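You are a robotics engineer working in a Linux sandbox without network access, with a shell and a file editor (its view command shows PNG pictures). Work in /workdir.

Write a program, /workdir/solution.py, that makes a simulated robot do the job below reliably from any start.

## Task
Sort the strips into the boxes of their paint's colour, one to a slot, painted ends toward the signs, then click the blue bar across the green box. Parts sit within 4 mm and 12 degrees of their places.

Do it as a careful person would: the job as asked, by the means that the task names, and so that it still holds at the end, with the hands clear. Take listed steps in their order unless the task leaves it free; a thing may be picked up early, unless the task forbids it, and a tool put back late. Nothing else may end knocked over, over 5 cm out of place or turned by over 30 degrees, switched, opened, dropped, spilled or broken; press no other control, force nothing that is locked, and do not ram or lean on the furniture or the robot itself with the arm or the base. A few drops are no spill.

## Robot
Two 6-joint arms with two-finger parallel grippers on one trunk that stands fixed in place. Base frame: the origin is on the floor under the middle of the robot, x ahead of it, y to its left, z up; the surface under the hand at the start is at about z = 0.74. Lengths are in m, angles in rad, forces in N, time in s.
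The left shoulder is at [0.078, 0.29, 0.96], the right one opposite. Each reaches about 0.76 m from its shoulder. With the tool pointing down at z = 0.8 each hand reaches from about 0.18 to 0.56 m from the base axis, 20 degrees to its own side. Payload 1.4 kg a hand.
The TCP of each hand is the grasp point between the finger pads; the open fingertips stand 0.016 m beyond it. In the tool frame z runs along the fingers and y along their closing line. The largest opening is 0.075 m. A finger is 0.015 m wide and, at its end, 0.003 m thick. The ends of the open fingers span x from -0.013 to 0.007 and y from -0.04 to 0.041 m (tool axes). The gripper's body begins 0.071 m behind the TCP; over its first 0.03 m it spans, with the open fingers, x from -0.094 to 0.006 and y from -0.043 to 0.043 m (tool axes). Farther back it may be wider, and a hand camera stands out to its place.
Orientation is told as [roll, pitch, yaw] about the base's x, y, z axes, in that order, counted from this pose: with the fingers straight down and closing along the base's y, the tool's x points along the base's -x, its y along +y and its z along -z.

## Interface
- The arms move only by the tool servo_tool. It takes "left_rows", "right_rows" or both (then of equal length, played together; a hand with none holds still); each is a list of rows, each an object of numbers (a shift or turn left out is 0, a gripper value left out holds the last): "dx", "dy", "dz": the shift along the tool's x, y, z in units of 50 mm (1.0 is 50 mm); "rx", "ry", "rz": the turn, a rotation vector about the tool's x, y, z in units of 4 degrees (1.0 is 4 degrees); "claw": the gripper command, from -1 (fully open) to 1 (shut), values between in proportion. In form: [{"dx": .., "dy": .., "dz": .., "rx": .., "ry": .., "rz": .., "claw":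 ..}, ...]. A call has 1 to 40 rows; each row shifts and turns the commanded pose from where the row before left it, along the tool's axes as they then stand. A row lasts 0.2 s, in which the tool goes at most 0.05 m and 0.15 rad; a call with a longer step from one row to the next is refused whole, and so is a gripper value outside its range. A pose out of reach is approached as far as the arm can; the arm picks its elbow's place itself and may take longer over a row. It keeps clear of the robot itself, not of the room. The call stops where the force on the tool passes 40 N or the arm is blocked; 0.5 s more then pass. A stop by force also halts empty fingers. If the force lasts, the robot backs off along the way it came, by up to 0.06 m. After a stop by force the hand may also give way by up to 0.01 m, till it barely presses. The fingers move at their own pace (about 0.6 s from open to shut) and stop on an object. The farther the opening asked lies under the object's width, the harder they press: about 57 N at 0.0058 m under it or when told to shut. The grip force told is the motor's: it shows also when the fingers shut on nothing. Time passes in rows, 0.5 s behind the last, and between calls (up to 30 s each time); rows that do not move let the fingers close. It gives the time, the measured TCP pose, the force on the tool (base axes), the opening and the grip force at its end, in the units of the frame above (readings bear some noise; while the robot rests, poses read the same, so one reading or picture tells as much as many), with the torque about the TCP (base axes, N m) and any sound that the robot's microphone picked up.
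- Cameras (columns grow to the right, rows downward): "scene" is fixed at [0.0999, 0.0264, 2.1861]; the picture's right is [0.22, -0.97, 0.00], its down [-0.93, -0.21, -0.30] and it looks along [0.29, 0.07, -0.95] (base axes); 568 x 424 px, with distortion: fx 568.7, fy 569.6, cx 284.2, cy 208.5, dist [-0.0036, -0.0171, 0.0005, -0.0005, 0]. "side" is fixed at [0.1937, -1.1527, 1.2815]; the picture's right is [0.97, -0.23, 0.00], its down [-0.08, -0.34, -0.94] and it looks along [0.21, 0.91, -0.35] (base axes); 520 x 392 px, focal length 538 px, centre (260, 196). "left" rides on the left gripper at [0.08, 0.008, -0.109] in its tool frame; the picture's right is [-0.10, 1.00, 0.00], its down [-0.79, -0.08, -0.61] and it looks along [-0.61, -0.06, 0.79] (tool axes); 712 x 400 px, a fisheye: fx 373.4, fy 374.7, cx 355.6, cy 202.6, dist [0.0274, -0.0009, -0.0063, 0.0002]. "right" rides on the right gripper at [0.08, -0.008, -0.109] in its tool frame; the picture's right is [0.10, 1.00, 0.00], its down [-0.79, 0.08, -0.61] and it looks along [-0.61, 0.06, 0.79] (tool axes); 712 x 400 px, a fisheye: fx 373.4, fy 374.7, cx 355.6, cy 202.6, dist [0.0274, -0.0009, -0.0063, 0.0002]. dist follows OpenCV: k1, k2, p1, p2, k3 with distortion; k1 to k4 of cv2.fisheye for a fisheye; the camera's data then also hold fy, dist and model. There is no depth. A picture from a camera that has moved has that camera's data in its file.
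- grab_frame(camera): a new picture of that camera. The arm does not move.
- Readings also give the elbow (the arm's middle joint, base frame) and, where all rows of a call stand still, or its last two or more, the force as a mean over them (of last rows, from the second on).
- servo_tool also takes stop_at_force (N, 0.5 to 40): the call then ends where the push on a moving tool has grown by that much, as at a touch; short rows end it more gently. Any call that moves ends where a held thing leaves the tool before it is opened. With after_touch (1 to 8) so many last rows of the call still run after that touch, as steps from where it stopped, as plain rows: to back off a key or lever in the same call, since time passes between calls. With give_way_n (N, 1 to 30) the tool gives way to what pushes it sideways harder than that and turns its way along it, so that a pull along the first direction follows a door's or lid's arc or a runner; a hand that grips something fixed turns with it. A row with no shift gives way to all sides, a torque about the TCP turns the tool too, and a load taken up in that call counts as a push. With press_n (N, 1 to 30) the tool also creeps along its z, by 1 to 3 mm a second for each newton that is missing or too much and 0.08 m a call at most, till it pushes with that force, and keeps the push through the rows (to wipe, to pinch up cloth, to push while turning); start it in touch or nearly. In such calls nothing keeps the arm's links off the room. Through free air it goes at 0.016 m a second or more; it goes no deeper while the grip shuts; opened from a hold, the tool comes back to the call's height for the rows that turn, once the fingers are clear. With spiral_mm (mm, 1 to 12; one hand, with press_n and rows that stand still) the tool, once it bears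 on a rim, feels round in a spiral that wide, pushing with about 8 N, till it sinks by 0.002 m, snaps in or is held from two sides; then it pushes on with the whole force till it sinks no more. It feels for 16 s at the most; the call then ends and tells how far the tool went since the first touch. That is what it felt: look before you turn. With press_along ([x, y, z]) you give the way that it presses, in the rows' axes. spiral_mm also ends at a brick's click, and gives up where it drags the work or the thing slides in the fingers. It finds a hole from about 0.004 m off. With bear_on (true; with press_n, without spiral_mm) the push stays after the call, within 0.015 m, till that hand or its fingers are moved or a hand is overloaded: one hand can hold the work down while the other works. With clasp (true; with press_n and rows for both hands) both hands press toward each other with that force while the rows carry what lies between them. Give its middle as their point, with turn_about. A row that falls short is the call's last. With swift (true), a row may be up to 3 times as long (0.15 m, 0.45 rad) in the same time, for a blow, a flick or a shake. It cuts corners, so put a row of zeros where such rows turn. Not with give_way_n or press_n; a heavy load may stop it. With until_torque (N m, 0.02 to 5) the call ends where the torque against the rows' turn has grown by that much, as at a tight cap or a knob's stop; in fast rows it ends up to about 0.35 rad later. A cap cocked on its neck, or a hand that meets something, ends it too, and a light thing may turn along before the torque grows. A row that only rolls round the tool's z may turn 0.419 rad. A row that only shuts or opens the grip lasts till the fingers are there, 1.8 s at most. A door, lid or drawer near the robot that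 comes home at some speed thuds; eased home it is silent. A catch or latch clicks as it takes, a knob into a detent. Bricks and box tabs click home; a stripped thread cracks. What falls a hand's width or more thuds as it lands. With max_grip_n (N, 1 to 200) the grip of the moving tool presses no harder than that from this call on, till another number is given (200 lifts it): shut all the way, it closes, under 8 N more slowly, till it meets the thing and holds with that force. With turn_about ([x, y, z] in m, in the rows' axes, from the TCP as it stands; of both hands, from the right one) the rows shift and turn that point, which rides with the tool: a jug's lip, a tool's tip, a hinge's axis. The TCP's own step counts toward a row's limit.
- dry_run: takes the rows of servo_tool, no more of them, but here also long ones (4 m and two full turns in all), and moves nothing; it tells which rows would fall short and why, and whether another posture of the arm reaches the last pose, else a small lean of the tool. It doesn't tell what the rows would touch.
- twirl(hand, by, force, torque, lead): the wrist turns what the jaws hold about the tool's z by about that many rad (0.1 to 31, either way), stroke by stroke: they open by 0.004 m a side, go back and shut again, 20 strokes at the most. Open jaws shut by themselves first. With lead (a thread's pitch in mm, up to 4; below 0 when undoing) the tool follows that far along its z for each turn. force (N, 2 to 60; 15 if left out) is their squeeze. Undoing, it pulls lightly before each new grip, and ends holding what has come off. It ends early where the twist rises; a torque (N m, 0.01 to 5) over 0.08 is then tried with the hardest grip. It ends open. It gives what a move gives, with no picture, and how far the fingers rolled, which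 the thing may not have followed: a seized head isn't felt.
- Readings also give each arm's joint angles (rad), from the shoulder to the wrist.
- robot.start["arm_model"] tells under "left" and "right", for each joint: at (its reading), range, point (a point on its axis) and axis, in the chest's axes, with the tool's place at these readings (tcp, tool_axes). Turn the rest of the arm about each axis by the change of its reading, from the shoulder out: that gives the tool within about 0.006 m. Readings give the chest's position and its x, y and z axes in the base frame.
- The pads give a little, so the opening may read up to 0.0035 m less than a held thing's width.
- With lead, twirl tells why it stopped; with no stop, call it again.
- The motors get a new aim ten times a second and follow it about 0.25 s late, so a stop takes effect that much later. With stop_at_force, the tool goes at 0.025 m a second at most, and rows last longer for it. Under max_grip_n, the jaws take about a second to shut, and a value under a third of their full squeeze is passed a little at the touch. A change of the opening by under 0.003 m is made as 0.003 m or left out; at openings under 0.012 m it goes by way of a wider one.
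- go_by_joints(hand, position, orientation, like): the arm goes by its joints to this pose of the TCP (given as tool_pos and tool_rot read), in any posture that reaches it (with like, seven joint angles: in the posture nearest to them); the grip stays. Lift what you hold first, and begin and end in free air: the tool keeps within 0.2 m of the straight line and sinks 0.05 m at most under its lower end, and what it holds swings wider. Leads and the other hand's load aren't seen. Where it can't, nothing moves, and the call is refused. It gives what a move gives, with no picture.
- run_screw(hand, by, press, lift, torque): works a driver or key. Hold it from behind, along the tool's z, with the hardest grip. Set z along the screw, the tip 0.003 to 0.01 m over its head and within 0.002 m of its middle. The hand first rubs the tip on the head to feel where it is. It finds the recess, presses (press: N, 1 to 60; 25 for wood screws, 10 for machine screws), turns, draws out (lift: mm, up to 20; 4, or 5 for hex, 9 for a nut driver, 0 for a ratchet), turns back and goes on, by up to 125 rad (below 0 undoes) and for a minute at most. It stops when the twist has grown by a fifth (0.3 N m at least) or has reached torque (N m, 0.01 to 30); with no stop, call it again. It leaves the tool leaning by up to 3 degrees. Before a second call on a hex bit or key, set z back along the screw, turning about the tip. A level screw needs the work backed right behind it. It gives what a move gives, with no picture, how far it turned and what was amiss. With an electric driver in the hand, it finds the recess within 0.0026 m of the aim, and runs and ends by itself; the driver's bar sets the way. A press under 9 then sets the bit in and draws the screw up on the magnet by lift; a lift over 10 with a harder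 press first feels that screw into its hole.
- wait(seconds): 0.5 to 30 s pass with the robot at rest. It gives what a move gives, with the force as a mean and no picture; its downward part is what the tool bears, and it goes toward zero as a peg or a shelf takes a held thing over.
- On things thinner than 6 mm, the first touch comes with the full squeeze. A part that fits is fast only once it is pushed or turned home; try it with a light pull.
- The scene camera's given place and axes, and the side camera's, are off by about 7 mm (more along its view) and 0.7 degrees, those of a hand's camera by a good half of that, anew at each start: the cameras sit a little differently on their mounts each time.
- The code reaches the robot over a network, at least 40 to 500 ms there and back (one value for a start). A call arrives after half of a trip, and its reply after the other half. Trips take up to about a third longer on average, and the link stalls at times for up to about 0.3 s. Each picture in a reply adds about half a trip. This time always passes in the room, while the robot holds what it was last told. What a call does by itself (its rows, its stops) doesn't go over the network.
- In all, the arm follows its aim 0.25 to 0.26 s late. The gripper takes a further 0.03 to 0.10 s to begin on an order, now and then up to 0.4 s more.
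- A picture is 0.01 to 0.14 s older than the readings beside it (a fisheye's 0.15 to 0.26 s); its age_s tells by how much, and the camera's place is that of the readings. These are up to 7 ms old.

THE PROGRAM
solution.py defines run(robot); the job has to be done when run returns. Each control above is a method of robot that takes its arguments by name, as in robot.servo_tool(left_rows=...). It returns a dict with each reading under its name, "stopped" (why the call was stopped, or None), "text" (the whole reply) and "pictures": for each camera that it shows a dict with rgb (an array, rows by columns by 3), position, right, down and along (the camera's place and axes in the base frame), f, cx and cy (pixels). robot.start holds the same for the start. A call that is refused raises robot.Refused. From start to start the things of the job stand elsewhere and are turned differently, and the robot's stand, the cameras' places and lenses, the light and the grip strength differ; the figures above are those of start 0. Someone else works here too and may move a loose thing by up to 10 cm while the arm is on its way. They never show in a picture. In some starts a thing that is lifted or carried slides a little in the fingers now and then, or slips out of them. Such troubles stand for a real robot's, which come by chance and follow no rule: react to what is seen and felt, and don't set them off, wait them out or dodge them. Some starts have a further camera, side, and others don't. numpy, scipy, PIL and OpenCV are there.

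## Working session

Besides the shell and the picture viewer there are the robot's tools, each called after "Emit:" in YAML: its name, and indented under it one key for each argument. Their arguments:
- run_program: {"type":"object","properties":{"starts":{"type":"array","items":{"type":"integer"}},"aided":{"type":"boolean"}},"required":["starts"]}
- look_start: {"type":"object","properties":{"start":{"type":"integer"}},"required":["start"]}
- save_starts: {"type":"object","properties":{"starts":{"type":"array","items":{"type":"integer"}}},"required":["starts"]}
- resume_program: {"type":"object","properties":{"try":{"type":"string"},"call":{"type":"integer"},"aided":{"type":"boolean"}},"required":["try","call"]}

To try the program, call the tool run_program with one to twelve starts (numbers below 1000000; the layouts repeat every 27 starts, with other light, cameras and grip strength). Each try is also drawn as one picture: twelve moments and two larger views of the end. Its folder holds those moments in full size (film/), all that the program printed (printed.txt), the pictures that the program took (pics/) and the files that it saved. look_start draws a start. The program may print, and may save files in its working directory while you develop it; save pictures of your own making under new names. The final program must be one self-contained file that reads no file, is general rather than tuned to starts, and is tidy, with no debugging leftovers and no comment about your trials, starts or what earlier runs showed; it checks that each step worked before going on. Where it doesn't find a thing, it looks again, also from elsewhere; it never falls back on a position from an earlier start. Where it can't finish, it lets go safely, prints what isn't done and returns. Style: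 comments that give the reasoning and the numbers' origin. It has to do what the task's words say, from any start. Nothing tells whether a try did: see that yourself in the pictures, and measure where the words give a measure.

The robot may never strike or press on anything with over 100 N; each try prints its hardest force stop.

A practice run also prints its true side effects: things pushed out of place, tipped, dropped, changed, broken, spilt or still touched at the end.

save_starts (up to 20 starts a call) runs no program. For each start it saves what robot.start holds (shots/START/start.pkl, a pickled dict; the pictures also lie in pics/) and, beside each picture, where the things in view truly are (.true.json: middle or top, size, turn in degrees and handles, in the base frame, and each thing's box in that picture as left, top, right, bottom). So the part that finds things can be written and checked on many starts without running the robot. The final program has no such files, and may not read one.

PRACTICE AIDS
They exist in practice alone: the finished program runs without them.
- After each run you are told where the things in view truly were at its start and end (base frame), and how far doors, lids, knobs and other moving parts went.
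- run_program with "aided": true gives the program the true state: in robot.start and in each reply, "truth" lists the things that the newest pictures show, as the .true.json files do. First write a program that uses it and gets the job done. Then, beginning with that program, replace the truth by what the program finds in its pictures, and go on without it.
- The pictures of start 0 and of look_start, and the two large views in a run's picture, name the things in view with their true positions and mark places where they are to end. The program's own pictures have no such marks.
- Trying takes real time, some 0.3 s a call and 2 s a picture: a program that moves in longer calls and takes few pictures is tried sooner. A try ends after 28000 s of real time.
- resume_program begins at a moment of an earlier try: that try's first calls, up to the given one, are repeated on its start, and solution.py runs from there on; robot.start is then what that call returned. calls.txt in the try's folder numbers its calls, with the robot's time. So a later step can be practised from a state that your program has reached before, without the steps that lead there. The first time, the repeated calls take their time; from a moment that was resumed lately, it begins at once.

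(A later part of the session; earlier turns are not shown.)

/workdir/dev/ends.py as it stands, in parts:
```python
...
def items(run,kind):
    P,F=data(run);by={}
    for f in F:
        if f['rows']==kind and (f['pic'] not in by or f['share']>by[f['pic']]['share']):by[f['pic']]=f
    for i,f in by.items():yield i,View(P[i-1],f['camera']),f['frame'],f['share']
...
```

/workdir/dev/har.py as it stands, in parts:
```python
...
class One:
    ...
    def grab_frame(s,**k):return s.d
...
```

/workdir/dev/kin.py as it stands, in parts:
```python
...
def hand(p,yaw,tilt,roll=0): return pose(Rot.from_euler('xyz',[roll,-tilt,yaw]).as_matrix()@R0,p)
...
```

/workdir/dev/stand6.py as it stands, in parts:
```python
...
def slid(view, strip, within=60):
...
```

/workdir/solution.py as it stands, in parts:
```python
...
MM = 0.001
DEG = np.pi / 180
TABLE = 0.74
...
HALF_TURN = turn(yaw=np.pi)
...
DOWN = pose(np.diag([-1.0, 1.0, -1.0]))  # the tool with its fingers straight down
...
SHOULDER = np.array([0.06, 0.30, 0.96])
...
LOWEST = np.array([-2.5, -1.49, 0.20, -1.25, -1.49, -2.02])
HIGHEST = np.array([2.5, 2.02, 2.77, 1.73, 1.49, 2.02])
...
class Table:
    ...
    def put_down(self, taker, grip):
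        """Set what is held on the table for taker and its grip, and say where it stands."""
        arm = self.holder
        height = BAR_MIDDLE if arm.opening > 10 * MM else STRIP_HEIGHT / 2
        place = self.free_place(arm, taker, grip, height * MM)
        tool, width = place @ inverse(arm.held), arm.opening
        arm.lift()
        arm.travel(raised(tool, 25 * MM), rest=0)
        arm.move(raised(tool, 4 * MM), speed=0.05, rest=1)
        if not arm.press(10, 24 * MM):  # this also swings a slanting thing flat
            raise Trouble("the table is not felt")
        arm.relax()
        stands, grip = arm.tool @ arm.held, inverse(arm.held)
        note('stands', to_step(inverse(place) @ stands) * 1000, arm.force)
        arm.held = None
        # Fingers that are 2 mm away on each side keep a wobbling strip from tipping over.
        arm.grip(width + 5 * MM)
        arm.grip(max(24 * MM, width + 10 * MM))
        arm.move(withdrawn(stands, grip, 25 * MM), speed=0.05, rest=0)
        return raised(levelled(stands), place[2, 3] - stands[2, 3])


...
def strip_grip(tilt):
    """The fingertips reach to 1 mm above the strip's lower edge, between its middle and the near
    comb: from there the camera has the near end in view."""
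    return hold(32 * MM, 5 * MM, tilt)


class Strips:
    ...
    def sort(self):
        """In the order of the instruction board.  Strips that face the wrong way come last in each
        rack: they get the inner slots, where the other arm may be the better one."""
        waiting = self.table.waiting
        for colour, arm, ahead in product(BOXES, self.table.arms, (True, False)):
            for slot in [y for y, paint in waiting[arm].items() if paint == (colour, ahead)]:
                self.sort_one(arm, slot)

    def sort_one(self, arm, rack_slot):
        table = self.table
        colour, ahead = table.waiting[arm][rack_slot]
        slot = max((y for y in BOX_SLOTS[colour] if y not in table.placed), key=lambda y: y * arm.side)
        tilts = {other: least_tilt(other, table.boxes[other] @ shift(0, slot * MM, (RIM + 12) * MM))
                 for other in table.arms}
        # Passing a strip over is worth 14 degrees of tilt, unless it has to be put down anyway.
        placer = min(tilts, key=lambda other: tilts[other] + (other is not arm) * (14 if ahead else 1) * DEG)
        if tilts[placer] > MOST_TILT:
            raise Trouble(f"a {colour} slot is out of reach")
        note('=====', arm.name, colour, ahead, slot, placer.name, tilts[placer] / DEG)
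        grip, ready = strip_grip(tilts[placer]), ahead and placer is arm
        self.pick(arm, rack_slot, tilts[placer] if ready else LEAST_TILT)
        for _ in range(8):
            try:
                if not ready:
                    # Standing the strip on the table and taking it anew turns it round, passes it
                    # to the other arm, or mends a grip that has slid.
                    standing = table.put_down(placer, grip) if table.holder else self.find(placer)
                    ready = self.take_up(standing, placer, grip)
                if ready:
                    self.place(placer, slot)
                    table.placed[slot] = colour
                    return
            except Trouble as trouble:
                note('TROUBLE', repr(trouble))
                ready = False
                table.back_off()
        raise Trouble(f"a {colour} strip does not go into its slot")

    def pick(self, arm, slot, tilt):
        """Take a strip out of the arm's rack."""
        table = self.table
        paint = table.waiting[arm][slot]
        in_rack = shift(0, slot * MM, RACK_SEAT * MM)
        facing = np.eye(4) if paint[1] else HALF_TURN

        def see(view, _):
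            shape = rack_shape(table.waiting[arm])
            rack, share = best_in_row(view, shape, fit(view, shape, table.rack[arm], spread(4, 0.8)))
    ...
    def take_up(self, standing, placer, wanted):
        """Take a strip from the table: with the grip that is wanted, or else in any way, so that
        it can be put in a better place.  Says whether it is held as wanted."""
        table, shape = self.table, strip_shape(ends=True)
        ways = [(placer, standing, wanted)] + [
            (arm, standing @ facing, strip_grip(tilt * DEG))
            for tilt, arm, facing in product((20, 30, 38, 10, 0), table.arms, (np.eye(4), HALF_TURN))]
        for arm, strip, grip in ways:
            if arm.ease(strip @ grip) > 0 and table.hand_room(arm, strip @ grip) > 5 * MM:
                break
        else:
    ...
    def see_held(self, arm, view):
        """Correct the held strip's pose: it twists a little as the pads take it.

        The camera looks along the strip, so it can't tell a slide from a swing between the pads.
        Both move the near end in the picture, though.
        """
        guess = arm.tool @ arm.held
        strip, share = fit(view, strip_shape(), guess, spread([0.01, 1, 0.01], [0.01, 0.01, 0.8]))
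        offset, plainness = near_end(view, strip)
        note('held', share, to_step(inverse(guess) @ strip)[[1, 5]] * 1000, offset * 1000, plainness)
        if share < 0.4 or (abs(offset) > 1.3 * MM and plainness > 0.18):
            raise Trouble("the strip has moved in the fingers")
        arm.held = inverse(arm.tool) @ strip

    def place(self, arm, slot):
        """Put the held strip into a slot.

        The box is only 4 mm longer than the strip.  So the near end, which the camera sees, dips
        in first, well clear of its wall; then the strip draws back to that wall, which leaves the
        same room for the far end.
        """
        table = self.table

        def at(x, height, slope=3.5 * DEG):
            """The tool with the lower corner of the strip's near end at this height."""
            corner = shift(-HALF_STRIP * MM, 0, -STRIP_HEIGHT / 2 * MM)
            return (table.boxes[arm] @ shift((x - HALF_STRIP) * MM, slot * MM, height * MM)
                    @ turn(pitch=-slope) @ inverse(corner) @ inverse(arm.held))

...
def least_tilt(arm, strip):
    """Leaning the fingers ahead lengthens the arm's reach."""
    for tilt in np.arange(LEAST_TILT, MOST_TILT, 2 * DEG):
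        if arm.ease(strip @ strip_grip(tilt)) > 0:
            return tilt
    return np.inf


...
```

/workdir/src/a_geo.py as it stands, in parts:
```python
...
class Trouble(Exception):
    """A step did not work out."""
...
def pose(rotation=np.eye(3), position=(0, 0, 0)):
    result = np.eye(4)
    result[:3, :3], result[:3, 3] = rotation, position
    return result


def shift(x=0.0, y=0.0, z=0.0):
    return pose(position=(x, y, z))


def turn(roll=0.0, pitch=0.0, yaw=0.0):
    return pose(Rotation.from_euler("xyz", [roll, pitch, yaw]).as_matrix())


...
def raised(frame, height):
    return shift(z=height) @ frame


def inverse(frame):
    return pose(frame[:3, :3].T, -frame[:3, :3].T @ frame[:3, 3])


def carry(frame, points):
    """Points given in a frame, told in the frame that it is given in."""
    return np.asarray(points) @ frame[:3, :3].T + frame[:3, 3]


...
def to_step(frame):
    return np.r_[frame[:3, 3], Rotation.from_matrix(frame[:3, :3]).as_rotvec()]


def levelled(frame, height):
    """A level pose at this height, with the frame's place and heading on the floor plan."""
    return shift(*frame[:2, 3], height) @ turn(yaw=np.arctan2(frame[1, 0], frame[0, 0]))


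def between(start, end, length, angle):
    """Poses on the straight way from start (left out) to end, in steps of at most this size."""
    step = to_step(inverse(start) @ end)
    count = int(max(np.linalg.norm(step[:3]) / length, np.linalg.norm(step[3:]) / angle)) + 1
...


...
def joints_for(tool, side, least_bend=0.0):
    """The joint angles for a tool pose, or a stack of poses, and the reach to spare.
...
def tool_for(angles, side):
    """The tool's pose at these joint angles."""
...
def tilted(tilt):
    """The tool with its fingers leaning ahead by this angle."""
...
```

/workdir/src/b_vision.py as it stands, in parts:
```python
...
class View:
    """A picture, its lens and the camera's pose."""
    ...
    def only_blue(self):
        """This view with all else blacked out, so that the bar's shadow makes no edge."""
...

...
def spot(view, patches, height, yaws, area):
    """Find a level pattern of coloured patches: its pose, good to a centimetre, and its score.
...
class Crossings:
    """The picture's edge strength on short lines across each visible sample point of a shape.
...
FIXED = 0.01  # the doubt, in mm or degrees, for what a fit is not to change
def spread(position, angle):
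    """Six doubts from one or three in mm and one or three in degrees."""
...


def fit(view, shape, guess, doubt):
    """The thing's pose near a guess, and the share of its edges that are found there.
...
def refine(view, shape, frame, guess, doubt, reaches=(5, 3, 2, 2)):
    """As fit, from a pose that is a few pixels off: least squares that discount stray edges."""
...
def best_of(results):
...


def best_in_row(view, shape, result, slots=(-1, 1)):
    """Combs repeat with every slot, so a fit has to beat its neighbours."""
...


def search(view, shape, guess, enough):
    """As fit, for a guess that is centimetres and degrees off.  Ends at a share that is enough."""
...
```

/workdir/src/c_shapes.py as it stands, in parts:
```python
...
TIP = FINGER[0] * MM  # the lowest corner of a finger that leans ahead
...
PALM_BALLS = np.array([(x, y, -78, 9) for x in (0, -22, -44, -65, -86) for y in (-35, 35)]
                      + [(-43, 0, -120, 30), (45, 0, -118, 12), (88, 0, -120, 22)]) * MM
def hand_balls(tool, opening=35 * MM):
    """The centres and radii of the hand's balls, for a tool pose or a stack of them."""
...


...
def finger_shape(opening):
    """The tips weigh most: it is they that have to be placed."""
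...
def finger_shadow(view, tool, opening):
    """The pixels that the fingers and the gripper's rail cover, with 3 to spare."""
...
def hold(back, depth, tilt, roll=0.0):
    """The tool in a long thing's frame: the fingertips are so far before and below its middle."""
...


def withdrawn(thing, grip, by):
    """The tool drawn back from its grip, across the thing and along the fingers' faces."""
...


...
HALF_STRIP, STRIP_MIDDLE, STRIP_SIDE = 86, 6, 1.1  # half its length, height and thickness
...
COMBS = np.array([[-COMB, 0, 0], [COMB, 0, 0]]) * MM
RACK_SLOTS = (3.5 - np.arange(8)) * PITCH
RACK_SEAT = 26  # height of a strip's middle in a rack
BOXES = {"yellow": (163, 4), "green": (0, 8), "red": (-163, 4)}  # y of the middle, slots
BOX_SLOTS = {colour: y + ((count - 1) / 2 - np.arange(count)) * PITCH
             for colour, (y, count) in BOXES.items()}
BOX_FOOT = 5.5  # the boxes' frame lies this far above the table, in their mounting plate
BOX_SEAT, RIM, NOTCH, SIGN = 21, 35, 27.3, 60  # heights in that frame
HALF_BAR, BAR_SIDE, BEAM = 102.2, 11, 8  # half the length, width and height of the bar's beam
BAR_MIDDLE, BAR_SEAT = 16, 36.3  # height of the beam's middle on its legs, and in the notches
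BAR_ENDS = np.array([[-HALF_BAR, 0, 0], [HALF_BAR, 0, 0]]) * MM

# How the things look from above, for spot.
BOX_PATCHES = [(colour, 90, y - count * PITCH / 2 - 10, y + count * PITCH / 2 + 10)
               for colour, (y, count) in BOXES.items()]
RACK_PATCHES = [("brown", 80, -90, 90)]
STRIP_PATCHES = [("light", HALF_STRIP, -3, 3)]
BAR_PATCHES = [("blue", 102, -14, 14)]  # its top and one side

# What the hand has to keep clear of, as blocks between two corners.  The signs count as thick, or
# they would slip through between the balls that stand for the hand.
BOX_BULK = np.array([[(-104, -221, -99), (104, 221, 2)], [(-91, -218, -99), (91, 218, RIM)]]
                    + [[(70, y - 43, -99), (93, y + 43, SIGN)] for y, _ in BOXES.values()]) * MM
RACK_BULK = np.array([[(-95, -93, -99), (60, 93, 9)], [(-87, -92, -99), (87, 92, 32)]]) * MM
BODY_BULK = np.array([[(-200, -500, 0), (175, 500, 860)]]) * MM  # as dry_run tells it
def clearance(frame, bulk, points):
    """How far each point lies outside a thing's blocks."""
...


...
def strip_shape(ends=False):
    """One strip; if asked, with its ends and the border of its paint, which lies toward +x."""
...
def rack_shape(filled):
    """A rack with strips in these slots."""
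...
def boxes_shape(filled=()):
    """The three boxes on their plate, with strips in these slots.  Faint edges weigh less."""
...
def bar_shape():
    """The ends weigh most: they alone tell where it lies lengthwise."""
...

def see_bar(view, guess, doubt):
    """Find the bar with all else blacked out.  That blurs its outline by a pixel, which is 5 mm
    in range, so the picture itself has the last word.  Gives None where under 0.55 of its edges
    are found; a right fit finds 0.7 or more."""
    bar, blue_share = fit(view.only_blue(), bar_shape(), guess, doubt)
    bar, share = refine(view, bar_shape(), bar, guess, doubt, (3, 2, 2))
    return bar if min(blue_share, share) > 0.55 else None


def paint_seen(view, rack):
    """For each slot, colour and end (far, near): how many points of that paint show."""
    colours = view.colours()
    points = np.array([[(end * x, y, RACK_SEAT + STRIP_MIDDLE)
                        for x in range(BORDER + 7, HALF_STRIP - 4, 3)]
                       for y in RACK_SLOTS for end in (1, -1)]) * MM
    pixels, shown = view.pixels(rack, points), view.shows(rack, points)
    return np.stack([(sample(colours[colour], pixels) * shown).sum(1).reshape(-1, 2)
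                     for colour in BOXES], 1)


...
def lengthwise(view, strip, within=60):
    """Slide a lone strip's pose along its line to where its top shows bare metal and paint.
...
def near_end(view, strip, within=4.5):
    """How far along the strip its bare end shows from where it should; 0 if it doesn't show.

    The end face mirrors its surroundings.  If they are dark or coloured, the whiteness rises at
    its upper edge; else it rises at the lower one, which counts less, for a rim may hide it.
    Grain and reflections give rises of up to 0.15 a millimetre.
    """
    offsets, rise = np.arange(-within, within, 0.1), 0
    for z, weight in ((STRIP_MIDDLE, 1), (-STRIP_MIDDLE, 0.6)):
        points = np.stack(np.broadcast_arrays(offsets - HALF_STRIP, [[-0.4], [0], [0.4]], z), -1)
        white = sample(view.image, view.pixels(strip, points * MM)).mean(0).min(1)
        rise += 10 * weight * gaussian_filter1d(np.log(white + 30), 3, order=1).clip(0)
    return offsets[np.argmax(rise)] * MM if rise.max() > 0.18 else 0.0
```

```bash
cd /workdir && python - <<'E'
s=open('src/c_shapes.py').read()
a=s.index('def see_bar(');b=s.index('def paint_seen')
s=s[:a]+'''def see_bar(view, guess, doubt):
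    """As fit, first with all but the bar blacked out.  That blurs its outline by a pixel, which
    is 5 mm in range, so the picture itself has the last word."""
    bar, blue_share = fit(view.only_blue(), bar_shape(), guess, doubt)
    bar, share = refine(view, bar_shape(), bar, guess, doubt, (3, 2, 2))
    return bar, min(blue_share, share)


'''+s[b:]
s=s.replace("Grain and reflections give rises of up to 0.15 a millimetre.","Where no end is, grain and reflections give rises of about 0.1 a millimetre.")
open('src/c_shapes.py','w').write(s)
E
cat > src/d_arm.py <<'E'


# ---------------------------------------------------------------------------------- the arms

# In rad, to either side: how far a link trails its motor's reading (the gears' play), and how far
# the aim has to lead before the link follows (that play and the friction's dead band).  Measured
# by moving each joint to and fro, and comparing aim, reading and the hand camera's picture.
PLAY = np.array([2.4, 1.4, 0.9, 1.1, 1.3, 0.7]) / 1000
LEAD = PLAY + np.array([1.2, 4.5, 4.0, 8.0, 8.5, 8.5]) / 1000
STIFFNESS = np.array([400, 400, 280, 14, 14, 14])  # N m per rad, from readings under load
ROW_UNITS = np.repeat([0.05, 4 * DEG], 3)  # of servo_tool, which takes 40 rows of 0.2 s at most
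WIDE_OPEN = 75 * MM
CLEAR = TABLE + 78 * MM  # 12 mm above the signs
ELBOW_ROOM = 110 * MM  # the camera meets the upper arm at 75 mm from the shoulder's upright axis


class Arm:
    """One arm and its camera.  Poses given to it and by it are true ones, not readings."""

    def __init__(self, robot, name):
        self.robot, self.name = robot, name
        self.side = 1 if name == "left" else -1
        self.offsets = np.zeros(6)  # true joint angles less the read ones
        self.droop = np.zeros(6)  # how far the joints rest short of their aim, friction apart
        self.lead = np.zeros(6)  # how far the aim now leads for the friction's sake
        self.angles = np.zeros(6)  # the read ones, with the play taken out
        self.snaps = 0  # how many it has heard
        self.read(robot.start)
        self.aim = self.reading
        self.mount = inverse(self.reading) @ View(robot.start["pictures"][name]).camera
        self.held = None  # the pose of what it holds, in the tool's frame

    def listen(self, reply):
        self.snaps += "snap" in str(reply.get("heard"))
        return reply

    def read(self, reply):
        self.reading = (shift(*reply[self.name + "_tool_pos"])
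                        @ turn(*reply[self.name + "_tool_rot"]) @ DOWN)
        motors = joints_for(self.reading, self.side)[0]
        self.angles = np.clip(self.angles, motors - PLAY, motors + PLAY)
        self.opening = reply[self.name + "_opening"]
        self.force = np.array(reply[self.name + "_force"])

    @property
    def tool(self):
        return tool_for(self.angles + self.offsets, self.side)

    def angles_for(self, tool):
        """The readings that give this pose.  One out of reach gets the arm at full stretch."""
        return joints_for(tool, self.side, LOWEST[2] + self.offsets[2] + 0.01)[0] - self.offsets

    def from_shoulder(self, frame):
        """The place of a pose, or a stack of them, on the floor plan, counted from the shoulder."""
        return frame[..., :2, 3] - SHOULDER[:2] * [1, self.side]

    def facing(self, frame):
        """A level pose at this one's place, with its x pointing away from the shoulder."""
        x, y = self.from_shoulder(frame)
        return shift(*frame[:3, 3]) @ turn(yaw=np.arctan2(y, x))

    def ease(self, tool):
        """How far the pose lies within the joints' ranges, in rad.

        1 mm counts as 0.01 rad: of reach beyond a reserve of 8 mm, or of the camera's room.
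        """
        angles, spare = joints_for(tool, self.side)
        angles = angles - self.offsets
        camera_out = np.linalg.norm(self.from_shoulder(tool @ self.mount), axis=-1)
        spare = np.minimum(spare - 8 * MM, camera_out - ELBOW_ROOM + 20 * MM)
        return np.minimum(10 * spare, np.minimum(angles - LOWEST, HIGHEST - angles).min(-1))

    def lowest(self, tool):
        """The height of the lowest point of the hand and of what it holds.  The bar's bulk stands
        for a strip's as well."""
        centres, radii = hand_balls(tool)
        low = (centres[:, 2] - radii).min()
        if self.held is None:
            return low
        return min(low, carry(tool @ self.held, BAR_ENDS)[:, 2].min() - BAR_MIDDLE * MM)

    def miss(self, goal, points, frame=BASE):
        """How far points of the tool lie from where they would at goal, along the frame's axes."""
        return (carry(self.tool, points) - carry(goal, points)) @ frame[:3, :3]

    # ------------------------------------------------------------------------------ seeing

    def look(self):
        picture = self.listen(self.robot.grab_frame(camera=self.name))["pictures"][self.name]
        view = View(picture, self.tool @ self.mount)
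        view.blind = finger_shadow(view, self.tool, self.opening)
        return view

    def find_mount(self, view):
        """The camera sits 4 mm and 0.4 degrees askew on the hand: the open fingers in its picture
        tell how.  Mends the view too, and says whether they were found."""
        view.blind[:] = False
        fingers, share = fit(view, finger_shape(self.opening), self.tool, spread(4, 0.4))
        if share < 0.7:
            return False
        self.mount = inverse(fingers) @ view.camera
        view.camera = self.tool @ self.mount
        view.blind = finger_shadow(view, self.tool, self.opening)
        return True

    # ------------------------------------------------------------------------------ moving

    def play(self, aims, opening=None):
        """Send a run of joint aims, and check that the robot went through with them."""
        rows = []
        for angles in aims:
            # Kept within the ranges, so that the robot's aim stays the one reckoned here.
            aim = tool_for(np.clip(angles, LOWEST, HIGHEST), self.side)
            for goal in between(self.aim, aim, 0.048, 0.14):  # just under a row's limits
                step = to_step(inverse(self.aim) @ goal) / ROW_UNITS
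                rows.append(dict(zip(("dx", "dy", "dz", "rx", "ry", "rz"), step.tolist())))
                self.aim = goal
        if opening is not None:
            rows[0]["claw"] = float(1 - 2 * opening / WIDE_OPEN)
        for first in range(0, len(rows), 40):
            reply = self.robot.servo_tool(**{self.name + "_rows": rows[first:first + 40]})
            self.read(self.listen(reply))
            stopped = reply["stopped"] or "out of reach" in reply["text"]
            if stopped:
                self.aim, self.lead, self.droop = self.reading, np.zeros(6), np.zeros(6)
            # Shut on a strip the fingers read 1 mm, on nothing 0.
            if self.held is not None and self.opening < 0.5 * MM:
                self.held = None
                raise Trouble(f"the {self.name} hand has lost what it held")
            if stopped:
                raise Trouble(f"the {self.name} arm was stopped")

    def follow(self, path, opening=None, rest=2, free=True, bearing=0):
        """Go through these poses, one a row, and rest for so many rows.

        The aim leads by the friction.  What a hand in free air still lacks then is droop; a third
        of it is learnt each time, since stick and slip blur any single reading.
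        """
        aims, angles = [], self.angles
        for tool in path:
            wanted = np.clip(self.angles_for(tool), LOWEST, HIGHEST)
            self.lead = np.clip(self.lead + 4 * (wanted - angles), -LEAD, LEAD)
            angles = wanted
            aims.append(angles + self.lead + self.droop + bearing)
        self.play(aims + aims[-1:] * rest, opening)
        if free and rest:
            self.droop = np.clip(self.droop + 0.35 * (angles - self.angles), -0.03, 0.03)

    def move(self, *tools, speed=0.2, before=(), **options):
        """Go through the poses before, then straight to each tool pose at this speed in m/s."""
        path = [self.tool, *before]
        for goal in tools:
            # The arm follows 0.25 s late: a row's pause lets it reach each corner.
            path += between(path[-1], goal, speed / 5, min(0.12, 0.8 * speed)) + [goal]
        self.follow(path[1:-1], **options)

    def travel(self, goal, **options):
        """A long way.  It is made joint by joint, so that the wrist turns the way round that its
        range allows.  That tilts the hand, so each pose is moved clear of signs and upper arm."""
        def clear(tool):
            out = self.from_shoulder(tool @ self.mount)
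            out *= max(0, ELBOW_ROOM / np.linalg.norm(out) - 1)
            return shift(*out, max(0, CLEAR - self.lowest(tool))) @ tool

        start, end = clear(self.tool), clear(goal)
        first, last = self.angles_for(start), self.angles_for(end)
        count = int(max(*abs(last - first) / 0.1, np.linalg.norm((end - start)[:3, 3]) / 0.035)) + 1
        way = [clear(tool_for(angles + self.offsets, self.side))
               for angles in np.linspace(first, last, count + 1)]
        self.move(goal, before=between(self.tool, start, 0.03, 0.1) + way + way[-1:], **options)

    def settle(self, goal, points, within, frame=BASE, tries=6):
        """Move until the points are this near their goals.  Stick and slip take a few tries."""
        for _ in range(tries):
            if (abs(self.miss(goal, points, frame)) <= within).all():
                break
            self.move(goal, speed=0.04, rest=1)

    def lift(self):
        """Draw what it holds gently out of its seat."""
        self.move(raised(self.tool, 15 * MM), speed=0.05, rest=0)

    def rise(self, speed=0.2):
        """Go straight up, clear of the signs."""
        if self.lowest(self.tool) < CLEAR - 5 * MM:
            self.move(raised(self.tool, CLEAR - self.lowest(self.tool)), speed=speed, rest=0)

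    def press(self, force, depth=14 * MM, way=(0, 0, -1), step=1.5 * MM):
        """Push the aim on until the hand is borne with this force, or a snap sounds.  Says whether
        one of them came.  The arm yields 1 mm to 2 N, so a step overshoots by 3 N at most."""
        start, snaps = self.tool, self.snaps
        for gone in np.arange(step, depth, step):
            self.follow([shift(*np.multiply(way, gone)) @ start], rest=1, free=False)
            if self.force[2] > force or self.snaps > snaps:
                return True
        return False

    def bearing(self, force):
        """How far the joints' aims must lead for the fingertip to bear down with this force.
        Aiming lower instead would bend the soft wrist, and tilt the hand."""
        heights = [carry(tool_for(self.angles + change, self.side), TIP)[2]
                   for change in np.r_[np.zeros((1, 6)), 1e-4 * np.eye(6)]]
        return force * (heights[0] - np.array(heights[1:])) / 1e-4 / STIFFNESS

    def relax(self):
        """Stop pushing: aim at where the arm is."""
        self.lead = np.zeros(6)
        self.play([self.angles + self.droop] * 2)

    def grip(self, opening, rest=2):
        """Hold still while the fingers move, which takes 0.6 s for their whole way."""
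        rows = 4 if abs(opening - self.opening) > 20 * MM else rest
        self.play([joints_for(self.aim, self.side)[0]] * rows, opening)
E
cat > src/e_job.py <<'E'


# ---------------------------------------------------------------------------------- the table

class Table:
    """What stands where, and the moves that strips and bar have in common."""

    def __init__(self, robot):
        self.robot = robot
        self.arms = [Arm(robot, "left"), Arm(robot, "right")]
        self.working = None
        self.sightings = []  # (arm, joint angles, pose seen from the tool, whether of the boxes)
        self.boxes = {}  # the boxes' pose as each arm last saw it
        self.rack = {}  # the pose of each arm's rack
        self.waiting = {}  # for each arm: y of a rack slot -> (colour, painted end points ahead)
        self.placed = []  # y of the box slots that are filled

    @property
    def holder(self):
        return next((arm for arm in self.arms if arm.held is not None), None)

    def park(self, arm):
        """High at its own side: out of the other arm's way and of the scene camera's."""
        arm.rise()
        arm.travel(shift(0.25, 0.46 * arm.side, 0.98) @ DOWN, opening=WIDE_OPEN, rest=1)

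    def use(self, arm):
        """One arm works at a time (or none), the other is parked."""
        if self.working not in (None, arm):
            self.park(self.working)
        self.working = arm

    def back_off(self):
        """After a step that went wrong: straight up, slowly."""
        if self.working is not None:
            with suppress(Trouble):
                self.working.rise(speed=0.06)

    # ------------------------------------------------------------------------------ finding

    def survey(self):
        for arm in self.arms:
            self.park(arm)
        for arm in self.arms[::-1]:
            self.find_boxes(arm)
            self.find_rack(arm)
        colours = [colour for rack in self.waiting.values() for colour, _ in rack.values()]
        if any(colours.count(colour) > count for colour, (_, count) in BOXES.items()):
            raise Trouble("there are more strips of one colour than slots")

    def overviews(self, arm):
        """Pictures of the table, as many as are asked for: from the scene camera, then from the
        hand held high and turned to either side, ahead and toward the robot."""
        self.use(None)
        view = View(self.robot.grab_frame(camera="scene")["pictures"]["scene"])
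        if self.sightings:
            # Its given pose is off by 20 mm on the table; the known boxes mend that to 4 mm.
            boxes = self.boxes[self.sightings[-1][0]]
            seen, share = fit(view, boxes_shape(), boxes, spread([20, 20, 12], [FIXED, FIXED, 0.7]))
            if share > 0.6:
                view.camera = boxes @ inverse(seen) @ view.camera
        yield view
        self.use(arm)
        for x, y, z, yaw, tilt in ((0.38, 0.25, 1.02, 0.2, 0.45), (0.38, 0.15, 1.02, -0.4, 0.45),
                                   (0.46, 0.3, 1.02, 0, 0.45), (0.3, 0.12, 0.9, -0.5, -0.2)):
            arm.travel(shift(x, y * arm.side, z) @ turn(yaw=yaw * arm.side) @ tilted(tilt))
            yield arm.look()

    def look_from(self, arm, frame, back, aside, height, yaw=0.0):
        """Look at a thing from this place in its frame, or the nearest one in easy reach."""
        self.use(arm)
        for nearer, tilt in product(np.arange(0, 0.4, 0.01), (20, 25, 30, 35)):
            tool = (frame @ shift(0, aside, height) @ turn(yaw=yaw) @ shift(-back - nearer)
                    @ tilted(tilt * DEG))
            if arm.ease(tool) > 0.12:
                arm.rise()
                arm.travel(tool, opening=WIDE_OPEN)
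                return arm.look()
        raise Trouble("a thing lies out of sight")

    def find_boxes(self, arm):
        """Spot the boxes, which are screwed down facing the robot, and measure them from two
        places.  A right fit finds 0.8 of their edges or more, a wrong one under 0.45."""
        yaws, area = np.arange(-12, 13, 3) * DEG, (0.2, 0.9, -0.5, 0.5)
        for overview in self.overviews(arm):
            boxes, score = spot(overview, BOX_PATCHES, 25, yaws, area)
            boxes = self.boxes[arm] = raised(boxes, BOX_FOOT * MM)
            if score < 0.15:
                continue
            # The dark fingers show best against the boxes.
            view = self.look_from(arm, boxes, 0.07, 0.02 * arm.side, 0.11, -0.5 * arm.side)
            if not arm.find_mount(view):
                continue
            first, first_share = search(view, boxes_shape(), boxes, 0.8)
            sighting = (arm, arm.angles, inverse(arm.tool) @ first, True)
            view = self.look_from(arm, boxes, 0.06, 0.15 * arm.side, 0.09)
            second, share = search(view, boxes_shape(), first, 0.8)
            if min(first_share, share) > 0.7:
                self.sightings += [sighting, (arm, arm.angles, inverse(arm.tool) @ second, True)]
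                return self.calibrate()
        raise Trouble("the boxes are not found")

    def find_rack(self, arm):
        """Find the rack on the arm's side of the boxes and, the first time, read its paint."""
        shape = rack_shape(self.waiting.get(arm, RACK_SLOTS))
        area = (0.2, 0.8, *sorted([self.boxes[arm][1, 3] + 0.1 * arm.side, 0.8 * arm.side]))
        for overview in self.overviews(arm):
            rack, score = spot(overview, RACK_PATCHES, 15, np.arange(-45, 45, 3) * DEG, area)
            rack = rack @ shift(15 * MM)  # the brown base reaches farther back than ahead
            if score < 0.1:
                continue
            sightings, paint = [], 0
            # From several places, since a finger hides some strips in each picture.
            for aside, height in ((0, 0.14), (-0.022, 0.10), (0.022, 0.10), (0, 0.10)):
                view = self.look_from(arm, rack, 0.05, aside, height)
                rack, share = search(view, shape, rack, 0.92)
                if share > RACK_SEEN:
                    sightings.append((arm, arm.angles, inverse(arm.tool) @ rack, False))
                    paint = paint + paint_seen(view, rack)
            if len(sightings) < 2:
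                continue
            if arm not in self.waiting:
                # In every slot one colour and end has to win by far.
                second, first = np.sort(paint.reshape(len(RACK_SLOTS), -1))[:, -2:].T
                if (first < 3 * second + 4).any():
                    continue
                self.waiting[arm] = dict(zip(RACK_SLOTS, map(paint_named, paint)))
            self.sightings += sightings
            return self.calibrate()
        raise Trouble(f"the {arm.name} rack is not found")

    def calibrate(self):
        """Find the joint offsets with which the boxes keep one place and all things lie level.

        Each miss counts by what is to be expected: 0.04 rad for an offset, 20 mm for the boxes'
        first place, 1 to 1.5 mm and 0.25 degrees for a sighting.
        """
        boxes = levelled(next(iter(self.boxes.values())), TABLE + BOX_FOOT * MM)

        def misses(values):
            fixed = boxes @ shift(*values[12:14]) @ turn(yaw=values[14])
            parts = [values[:12] / 0.04, values[12:] / 0.02]
            for arm, angles, relative, is_boxes in self.sightings:
                offsets = values[:12].reshape(2, 6)[self.arms.index(arm)]
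                seen = tool_for(angles + offsets, arm.side) @ relative
                if is_boxes:
                    parts.append(to_step(inverse(fixed) @ seen) / spread(1.5, 0.25))
                else:
                    parts.append([(seen[2, 3] - TABLE) / MM, *seen[:2, 2] / (0.25 * DEG)])
            return np.concatenate(parts)

        result = least_squares(misses, np.zeros(15), loss="soft_l1")
        for arm, offsets in zip(self.arms, result.x[:12].reshape(2, 6)):
            arm.offsets = offsets
        for arm, angles, relative, is_boxes in self.sightings:
            seen = tool_for(angles + arm.offsets, arm.side) @ relative
            (self.boxes if is_boxes else self.rack)[arm] = seen

    def see_boxes(self, arm, view):
        """Measure the boxes anew: the arm's error changes by millimetres with its posture."""
        for doubt in (spread(4, 0.8), spread(8, 1.5)):
            boxes, share = fit(view, boxes_shape(self.placed), self.boxes[arm], doubt)
            if share > 0.6:
                self.boxes[arm] = boxes
                return boxes
        raise Trouble("the boxes are not seen")

    def see_rack(self, arm, view):
        """As see_boxes.  A rack may have been moved, so a jump needs a surer fit."""
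        shape, last = rack_shape(self.waiting[arm]), self.rack[arm]
        rack, share = best_in_row(view, shape, fit(view, shape, last, spread(4, 0.8)))
        if share < (RACK_SEEN if np.linalg.norm((rack - last)[:3, 3]) > 8 * MM else 0.6):
            raise Trouble("a rack is not where it was")
        self.rack[arm] = rack
        return rack

    # ------------------------------------------------------------------------------ handling

    def obstacles(self, arm, margin=0.0):
        """The poses and blocks of the boxes, the robot's body and the racks."""
        things = [(self.boxes[arm], BOX_BULK), (BASE, BODY_BULK),
                  *((rack, RACK_BULK) for rack in self.rack.values())]
        return [(frame, bulk + [[-margin], [margin]]) for frame, bulk in things]

    def room(self, arm, points):
        """How far each point lies from the nearest obstacle."""
        return np.min([clearance(frame, bulk, points) for frame, bulk in self.obstacles(arm)], 0)

    def hand_room(self, arm, tool, opening=35 * MM):
        """The hand's clearance; only the fingers may come near the table."""
        centres, radii = hand_balls(tool, opening)
        over_table = (centres[..., 2] - radii - TABLE)[..., -len(PALM_BALLS):]
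        return np.minimum((self.room(arm, centres) - radii).min(-1), over_table.min(-1))

    def reach_for(self, arm, thing, grip, see, opening, hover):
        """Bring the open fingers round a thing, after lining them up just above it.

        see(view, guess) finds the thing's pose.  Returns that pose and the last view.
        """
        self.use(arm)
        arm.rise()
        arm.travel(raised(withdrawn(thing, grip, hover), 20 * MM), opening=opening, rest=0)
        points, along = [TIP, TIP - [0.04, 0, 0]], thing @ turn(roll=np.arcsin(grip[2, 1]))
        # The slack is along the thing, across it and in depth.  Across, the fingers have 4 mm.
        for height, slack in ((hover, np.array([8, 2.5, 8]) * MM), (0, np.array([3, 1.3, 2]) * MM)):
            for _ in range(4):
                goal = withdrawn(thing, grip, height)
                if arm.ease(goal) < -0.045:  # the reserve of reach is used up
                    raise Trouble("a thing lies out of reach")
                arm.move(goal, speed=0.05)
                arm.settle(goal, points, slack, along, tries=3)
                view = arm.look()
                thing = see(view, thing)
                miss = abs(arm.miss(withdrawn(thing, grip, height), points, along))
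                if (miss < slack).all():
                    break
            if miss[:, 1].max() > 4 * MM:
                raise Trouble("the fingers do not line up")
        return thing, view

    def free_place(self, arm, taker, grip, height):
        """The best pose on the bare table before the boxes for arm to put down what it holds, and
        for taker to take it with this grip.

        The least of its margins counts: the arms' ease, the thing's room beyond 25 mm and the
        hands' room beyond 8 mm.  1 mm of room is worth 0.012 and 0.02 rad.
        """
        line = np.linspace(*BAR_ENDS, 9)
        boxes, best = self.boxes[arm], (None, 0)
        edge = boxes[0, 3] - 0.34  # the table's near edge, as the scene camera shows it
        for x, y, yaw in product(np.arange(-0.26, -0.13, 0.02), np.arange(-0.3, 0.31, 0.03),
                                 np.arange(0, 360, 15) * DEG):
            place = shift(boxes[0, 3] + x, boxes[1, 3] + y, TABLE + height) @ turn(yaw=yaw)
            points = carry(place, line)
            merit = 12 * (min(*self.room(arm, points), *points[:, 0] - edge) - 25 * MM)
            for mover, tool in ((arm, place @ inverse(arm.held)), (taker, place @ grip)):
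                if merit > best[1]:
                    merit = min(merit, mover.ease(tool), mover.ease(raised(tool, 80 * MM)),
                                20 * (self.hand_room(arm, tool) - 8 * MM))
            if merit > best[1]:
                best = (place, merit)
        if best[0] is None:
            raise Trouble("there is no free place on the table")
        return best[0]

    def put_down(self, taker, grip):
        """Set what is held on the table for taker and its grip, and say where it stands."""
        arm = self.holder
        height = BAR_MIDDLE if arm.opening > BAR_SIDE * MM else STRIP_MIDDLE
        place = self.free_place(arm, taker, grip, height * MM)
        tool, width = place @ inverse(arm.held), arm.opening
        arm.lift()
        arm.travel(raised(tool, 25 * MM), rest=0)
        arm.move(raised(tool, 4 * MM), speed=0.05, rest=1)
        if not arm.press(10, 24 * MM):  # so firm that a slanting thing swings flat
            raise Trouble("the table is not felt")
        arm.relax()
        stands, grip = arm.tool @ arm.held, inverse(arm.held)
        arm.held = None
        # Fingers that are 2 mm away on each side keep a wobbling strip from tipping over.
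        arm.grip(width + 5 * MM)
        arm.grip(max(24 * MM, width + 10 * MM))
        arm.move(withdrawn(stands, grip, 25 * MM), speed=0.05, rest=0)
        return levelled(stands, place[2, 3])
E
python - <<'E'
s=open('/workdir/src/e_job.py').read()
s=s.replace('''the table

class Table:''','''the table

RACK_SEEN = 0.88  # a fit that is one slot off finds up to 0.85 of a rack's edges


class Table:''')
open('/workdir/src/e_job.py','w').write(s)
E
cat > src/f_strips.py <<'E'


# ---------------------------------------------------------------------------------- the strips

LEAST_TILT = 20 * DEG  # from here on the camera sees both combs
MOST_TILT = 39 * DEG  # the camera then hangs 20 mm above the fingertips
STRIP_OPENING = 14 * MM  # in a comb the neighbours stand 21 mm away, and a finger is 7 mm thick


def strip_grip(tilt):
    """The fingertips reach to 1 mm above the strip's lower edge, between its middle and the near
    comb: from there the camera has the near end in view."""
    return hold(32 * MM, 5 * MM, tilt)


def least_tilt(arm, strip):
    """Leaning the fingers ahead lengthens the arm's reach."""
    for tilt in np.arange(LEAST_TILT, MOST_TILT, 2 * DEG):
        if arm.ease(strip @ strip_grip(tilt)) > 0:
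            return tilt
    return np.inf


class Strips:
    def __init__(self, table):
        self.table = table

    def sort(self):
        """In the order of the instruction board.  Strips that face the wrong way come last in each
        rack: they get the inner slots, where the other arm may be the better one."""
        waiting = self.table.waiting
        for colour, arm, ahead in product(BOXES, self.table.arms, (True, False)):
            for slot in [y for y, paint in waiting[arm].items() if paint == (colour, ahead)]:
                self.sort_one(arm, slot)

    def sort_one(self, arm, rack_slot):
        table = self.table
        colour, ahead = table.waiting[arm][rack_slot]
        slot = max((y for y in BOX_SLOTS[colour] if y not in table.placed),
                   key=lambda y: y * arm.side)
        above = shift(0, slot * MM, (RIM + 12) * MM)
        tilts = {other: least_tilt(other, table.boxes[other] @ above) for other in table.arms}
        # Passing a strip over is worth 14 degrees of tilt, unless it has to be put down anyway.
        passing = (14 if ahead else 1) * DEG
        placer = min(tilts, key=lambda other: tilts[other] + passing * (other is not arm))
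        if tilts[placer] > MOST_TILT:
            raise Trouble(f"a {colour} slot is out of reach")
        grip, ready = strip_grip(tilts[placer]), ahead and placer is arm
        self.pick(arm, rack_slot, tilts[placer] if ready else LEAST_TILT)
        reason = "it cannot be gripped as its slot demands"
        for _ in range(8):
            try:
                if not ready:
                    # Standing the strip on the table and taking it anew turns it round, passes it
                    # to the other arm, or mends a grip that has slid.
                    standing = table.put_down(placer, grip) if table.holder else self.find(placer)
                    ready = self.take_up(standing, placer, grip)
                if ready:
                    self.place(placer, slot)
                    table.placed.append(slot)
                    return
            except Trouble as trouble:
                reason, ready = str(trouble), False
                table.back_off()
        raise Trouble(f"a {colour} strip does not get into its slot ({reason})")

    def pick(self, arm, slot, tilt):
        """Take a strip out of the arm's rack."""
        table = self.table
        colour, ahead = table.waiting[arm][slot]
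        in_rack = shift(0, slot * MM, RACK_SEAT * MM)

        def see(view, _):
            return table.see_rack(arm, view) @ in_rack

        for _ in range(4):
            strip = table.rack[arm] @ in_rack
            grip = strip_grip(min(max(tilt, least_tilt(arm, strip)), MOST_TILT))
            try:
                strip, view = table.reach_for(arm, strip, grip, see, STRIP_OPENING, 20 * MM)
                self.take(arm, view, strip, NO_TURN if ahead else HALF_TURN)
                del table.waiting[arm][slot]
                return
            except Trouble:
                arm.held = None
                arm.grip(STRIP_OPENING)
                table.find_rack(arm)
        raise Trouble(f"a {colour} strip cannot be taken from its rack")

    def take(self, arm, view, strip, facing):
        """Shut the fingers on the strip that this view shows between them.  facing turns the
        pose's x, which points away from the hand, toward the paint."""
        if facing is NO_TURN:  # a strip has a few millimetres of play in its rack
            strip = strip @ shift(near_end(view, strip))
        arm.held = inverse(arm.tool) @ strip @ facing
        arm.grip(0)

    def find(self, arm):
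        """Look for a strip that stands on the bare table.  It scores 0.4, clutter under 0.2."""
        table = self.table
        area = (0.15, table.boxes[arm][0, 3] + 0.12, -0.6, 0.7)
        for view in table.overviews(arm):
            view.screens = table.obstacles(arm, 8 * MM)
            strip, score = spot(view, STRIP_PATCHES, 2 * STRIP_MIDDLE, ANY_YAW, area)
            if score > 0.28:
                return raised(strip, STRIP_MIDDLE * MM)
        raise Trouble("it is not found")

    def take_up(self, standing, placer, wanted):
        """Take a strip from the table: with the grip that is wanted, or else in any way, so that
        it can be put in a better place.  Says whether it is held as wanted."""
        table, shape = self.table, strip_shape(ends=True)
        ways = [(placer, standing, wanted)] + [
            (arm, standing @ facing, strip_grip(tilt * DEG))
            for tilt, arm, facing in product((20, 30, 38, 10, 0), table.arms, (NO_TURN, HALF_TURN))]
        for arm, strip, grip in ways:
            if arm.ease(strip @ grip) > 0 and table.hand_room(arm, strip @ grip) > 5 * MM:
                break
        else:
            raise Trouble("it lies out of reach")

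        def see(view, guess):
            """First its line, then its place on that line, then both.  An error in height shifts
            it lengthwise by two or three times as much, hence the several beginnings."""
            line, _ = fit(view, strip_shape(), levelled(guess, standing[2, 3]),
                          spread([FIXED, 7, FIXED], [FIXED, FIXED, 2]))
            rough, facing = lengthwise(view, line)
            return best_of(fit(view, shape, rough @ shift(along * MM) @ facing,
                               spread([4, 1, 1.5], [0.1, 1, 0.5]))
                           for along in (0, -6, 6, -12))[0] @ facing

        strip, _ = table.reach_for(arm, strip, raised(grip, 4 * MM), see, 30 * MM, 18 * MM)
        # Seen from above, a lone strip's height is uncertain.  Fingertips on the table settle it,
        # and its near end then tells where it stands lengthwise.
        if not arm.press(4):
            raise Trouble("the table is not felt")
        view, tip = arm.look(), carry(arm.tool, TIP)
        strip, facing = lengthwise(view, levelled(strip, tip[2] + STRIP_MIDDLE * MM))
        for _ in range(3):
            strip = strip @ shift(z=carry(inverse(strip), tip)[2] + STRIP_MIDDLE * MM)
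            if facing is NO_TURN:
                strip = strip @ shift(near_end(view, strip, 12))
            strip, share = refine(view, shape, strip @ facing, strip @ facing,
                                  spread([1, 2, 0.05], [0.1, 1, 1]))
            strip = strip @ facing
        if share < 0.7:
            raise Trouble("it is not between the fingers")
        self.take(arm, view, strip, facing)
        return grip is wanted and facing is NO_TURN

    def see_held(self, arm, view):
        """Correct the held strip's pose: it twists a little as the pads take it.

        The camera looks along the strip, so it can't tell a slide from a swing between the pads.
        Both move the near end in the picture, though, and 1.3 mm is all that the box forgives.
        """
        strip, share = fit(view, strip_shape(), arm.tool @ arm.held,
                           spread([FIXED, 1, FIXED], [FIXED, FIXED, 0.8]))
        if share < 0.4 or abs(near_end(view, strip)) > 1.3 * MM:
            raise Trouble("it has moved in the fingers")
        arm.held = inverse(arm.tool) @ strip

    def place(self, arm, slot):
        """Put the held strip into a slot.

        The box is only 4 mm longer than the strip.  So the near end, which the camera sees, dips
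        in first, well clear of its wall; then the strip draws back to that wall, which leaves the
        same room for the far end.  Sloping by 3.5 degrees, that end stays 10 mm higher till then.
        """
        table = self.table

        def at(x, height, slope=3.5 * DEG):
            """The tool with the strip x mm ahead, and its near lower corner at this height."""
            corner = shift(-HALF_STRIP * MM, 0, -STRIP_MIDDLE * MM)
            return (table.boxes[arm] @ shift((x - HALF_STRIP) * MM, slot * MM, height * MM)
                    @ turn(pitch=-slope) @ inverse(corner) @ inverse(arm.held))

        def look():
            view = arm.look()
            table.see_boxes(arm, view)
            self.see_held(arm, view)

        def miss(*where):
            """The strip's misses at the near and the far comb."""
            return arm.miss(at(*where), carry(arm.held, COMBS), table.boxes[arm])

        down = BOX_SEAT - STRIP_MIDDLE
        arm.lift()
        arm.travel(at(-25, SIGN + 12), rest=0)
        arm.move(at(-4, RIM + 10), speed=0.07)
        for _ in range(3):
            look()
            arm.move(at(2.3, RIM + 4), speed=0.04)
            arm.settle(at(2.3, RIM + 4), carry(arm.held, COMBS), np.array([1.2, 2, 2]) * MM)
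            arm.move(at(2.3, RIM - 4), at(-1.5, RIM - 6), speed=0.025, free=False)
            for _ in range(6):  # just above the combs, whose mouths catch 2 mm to either side
                look()
                off = miss(-1.5, RIM - 6)
                if (abs(off[:, 1]) < 1 * MM).all() and off[0, 0] < 1.2 * MM:
                    break
                arm.move(at(-1.5, RIM - 6), speed=0.03, free=arm.force[2] < 3)
            arm.move(at(-1.5, down + 6), at(-1, down - 0.5, 0), speed=0.02, free=False)
            table.see_boxes(arm, arm.look())
            if miss(-1, down, 0)[0, 2] < 4.5 * MM:  # in a slot's mouth it would hang 5 to 9 mm high
                return self.release(arm, slot)
            arm.move(raised(arm.tool, 10 * MM), at(0, RIM + 8), speed=0.04)
        raise Trouble("it does not go in")

    def release(self, arm, slot):
        """Let go and check from aside, where a strip that is not down in both combs shows off its
        line.  Such a strip is taken again."""
        arm.relax()
        tool, held, arm.held = arm.tool, arm.held, None
        arm.grip(STRIP_OPENING - 2 * MM)
        arm.move(raised(tool, 25 * MM), speed=0.05, rest=0)
        for aside in (40, -40):
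            arm.move(shift(0, aside * arm.side * MM, 50 * MM) @ tool, speed=0.1)
            view = arm.look()
            with suppress(Trouble):
                seat = self.table.see_boxes(arm, view) @ shift(0, slot * MM, BOX_SEAT * MM)
                if Crossings(view, strip_shape(), seat, 3).share(1.5) > 0.75:
                    return
        arm.move(raised(tool, 30 * MM), tool, speed=0.04, free=False)
        arm.held = held
        arm.grip(0)
        raise Trouble("it is not seated")
E
python - <<'E'
s=open('/workdir/src/c_shapes.py').read()
s=s.replace('''# its top and one side
''','''# its top and one side
ANY_YAW = np.arange(0, 180, 2) * DEG
''')
open('/workdir/src/c_shapes.py','w').write(s)
E
grep -h ' press ' runs/027_start297/notes.txt | tr -s ' ' | tail -28 | cut -c1-90
```

```text
[107 507] press 0.14 [306.2 -26.3 760.45] [ 0.8 1.7 -0.3]
[107 508] press -0.82 [306.55 -25.97 759.91] [-0.9 -1.9 0.3]
[107 509] press -0.49 [306.69 -25.83 758.09] [-0.3 -1.3 0.9]
[107 510] press -0.79 [306.39 -26.17 756.89] [-1.3 -1. 6.5]
[134 629] press 0.43 [340.25 -61.04 758.77] [-0.2 0.1 1.3]
[134 630] press -0.53 [340.18 -61.1 758.22] [ 0.9 -0.4 1.4]
[134 631] press -0.61 [339.71 -59.43 756.81] [-0.3 -0.2 4. ]
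[134 632] press -1.28 [339.7 -59.68 755.98] [-3. -1.1 9.6]
[134 633] press -2.47 [339.56 -59.79 755.66] [-1.8 -2.3 11.4]
[137 652] press 0.19 [305.87 1.39 760.07] [-1.6 -1.1 -0.1]
[137 653] press -0.08 [305.03 0.28 758.83] [-0.5 0.3 0.4]
[137 654] press -2.13 [306.99 3. 759.38] [-1.2 -2.3 0.8]
[137 655] press -2.13 [306.65 2.55 757.89] [-0.2 1.3 6.2]
[149 720] press 0.73 [309.46 68.55 777.87] [-2.7 1.1 1. ]
[149 721] press 0.22 [308.95 68.55 776.88] [-1.7 2. 5.1]
[149 722] press -1.09 [309.08 68.47 776.69] [-2.7 1.6 7.7]
[149 723] press -2.29 [308.89 68.57 776.39] [ 2.4 1.4 13.7]
[158 780] press 1.58 [505.8 58.81 809.97] [ 1.8 -1.1 1.8]
[158 781] press -0.33 [507.53 57.38 809.87] [-1.4 0.5 -0.1]
[158 782] press -1.28 [508.87 56.65 808.82] [-3.3 0.7 0.2]
[158 783] press -1.86 [510.2 56.61 807.4 ] [-3.7 2.2 6. ]
[158 784] press -2.9 [510.14 56.8 806.45] [ 1.3 -1. 10.6]
[158 785] press -4.89 [510.25 56.75 806.43] [-1.7 1. 12. ]
[158 786] press -6.16 [510.88 56.56 805.71] [-4.8 2.2 10.9]
[158 787] press -7.86 [510.56 56.16 805.4 ] [-1.8 0.6 16.2]
[158 788] press -9.05 [510.5 56.23 804.59] [-0.9 0.2 18.2]
[158 789] press -9.37 [510.09 56.5 802.91] [-2.9 1.5 21. ]
[158 790] press -11.1 [509.83 56.64 802.64] [-6.6 4. 22.8]
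```

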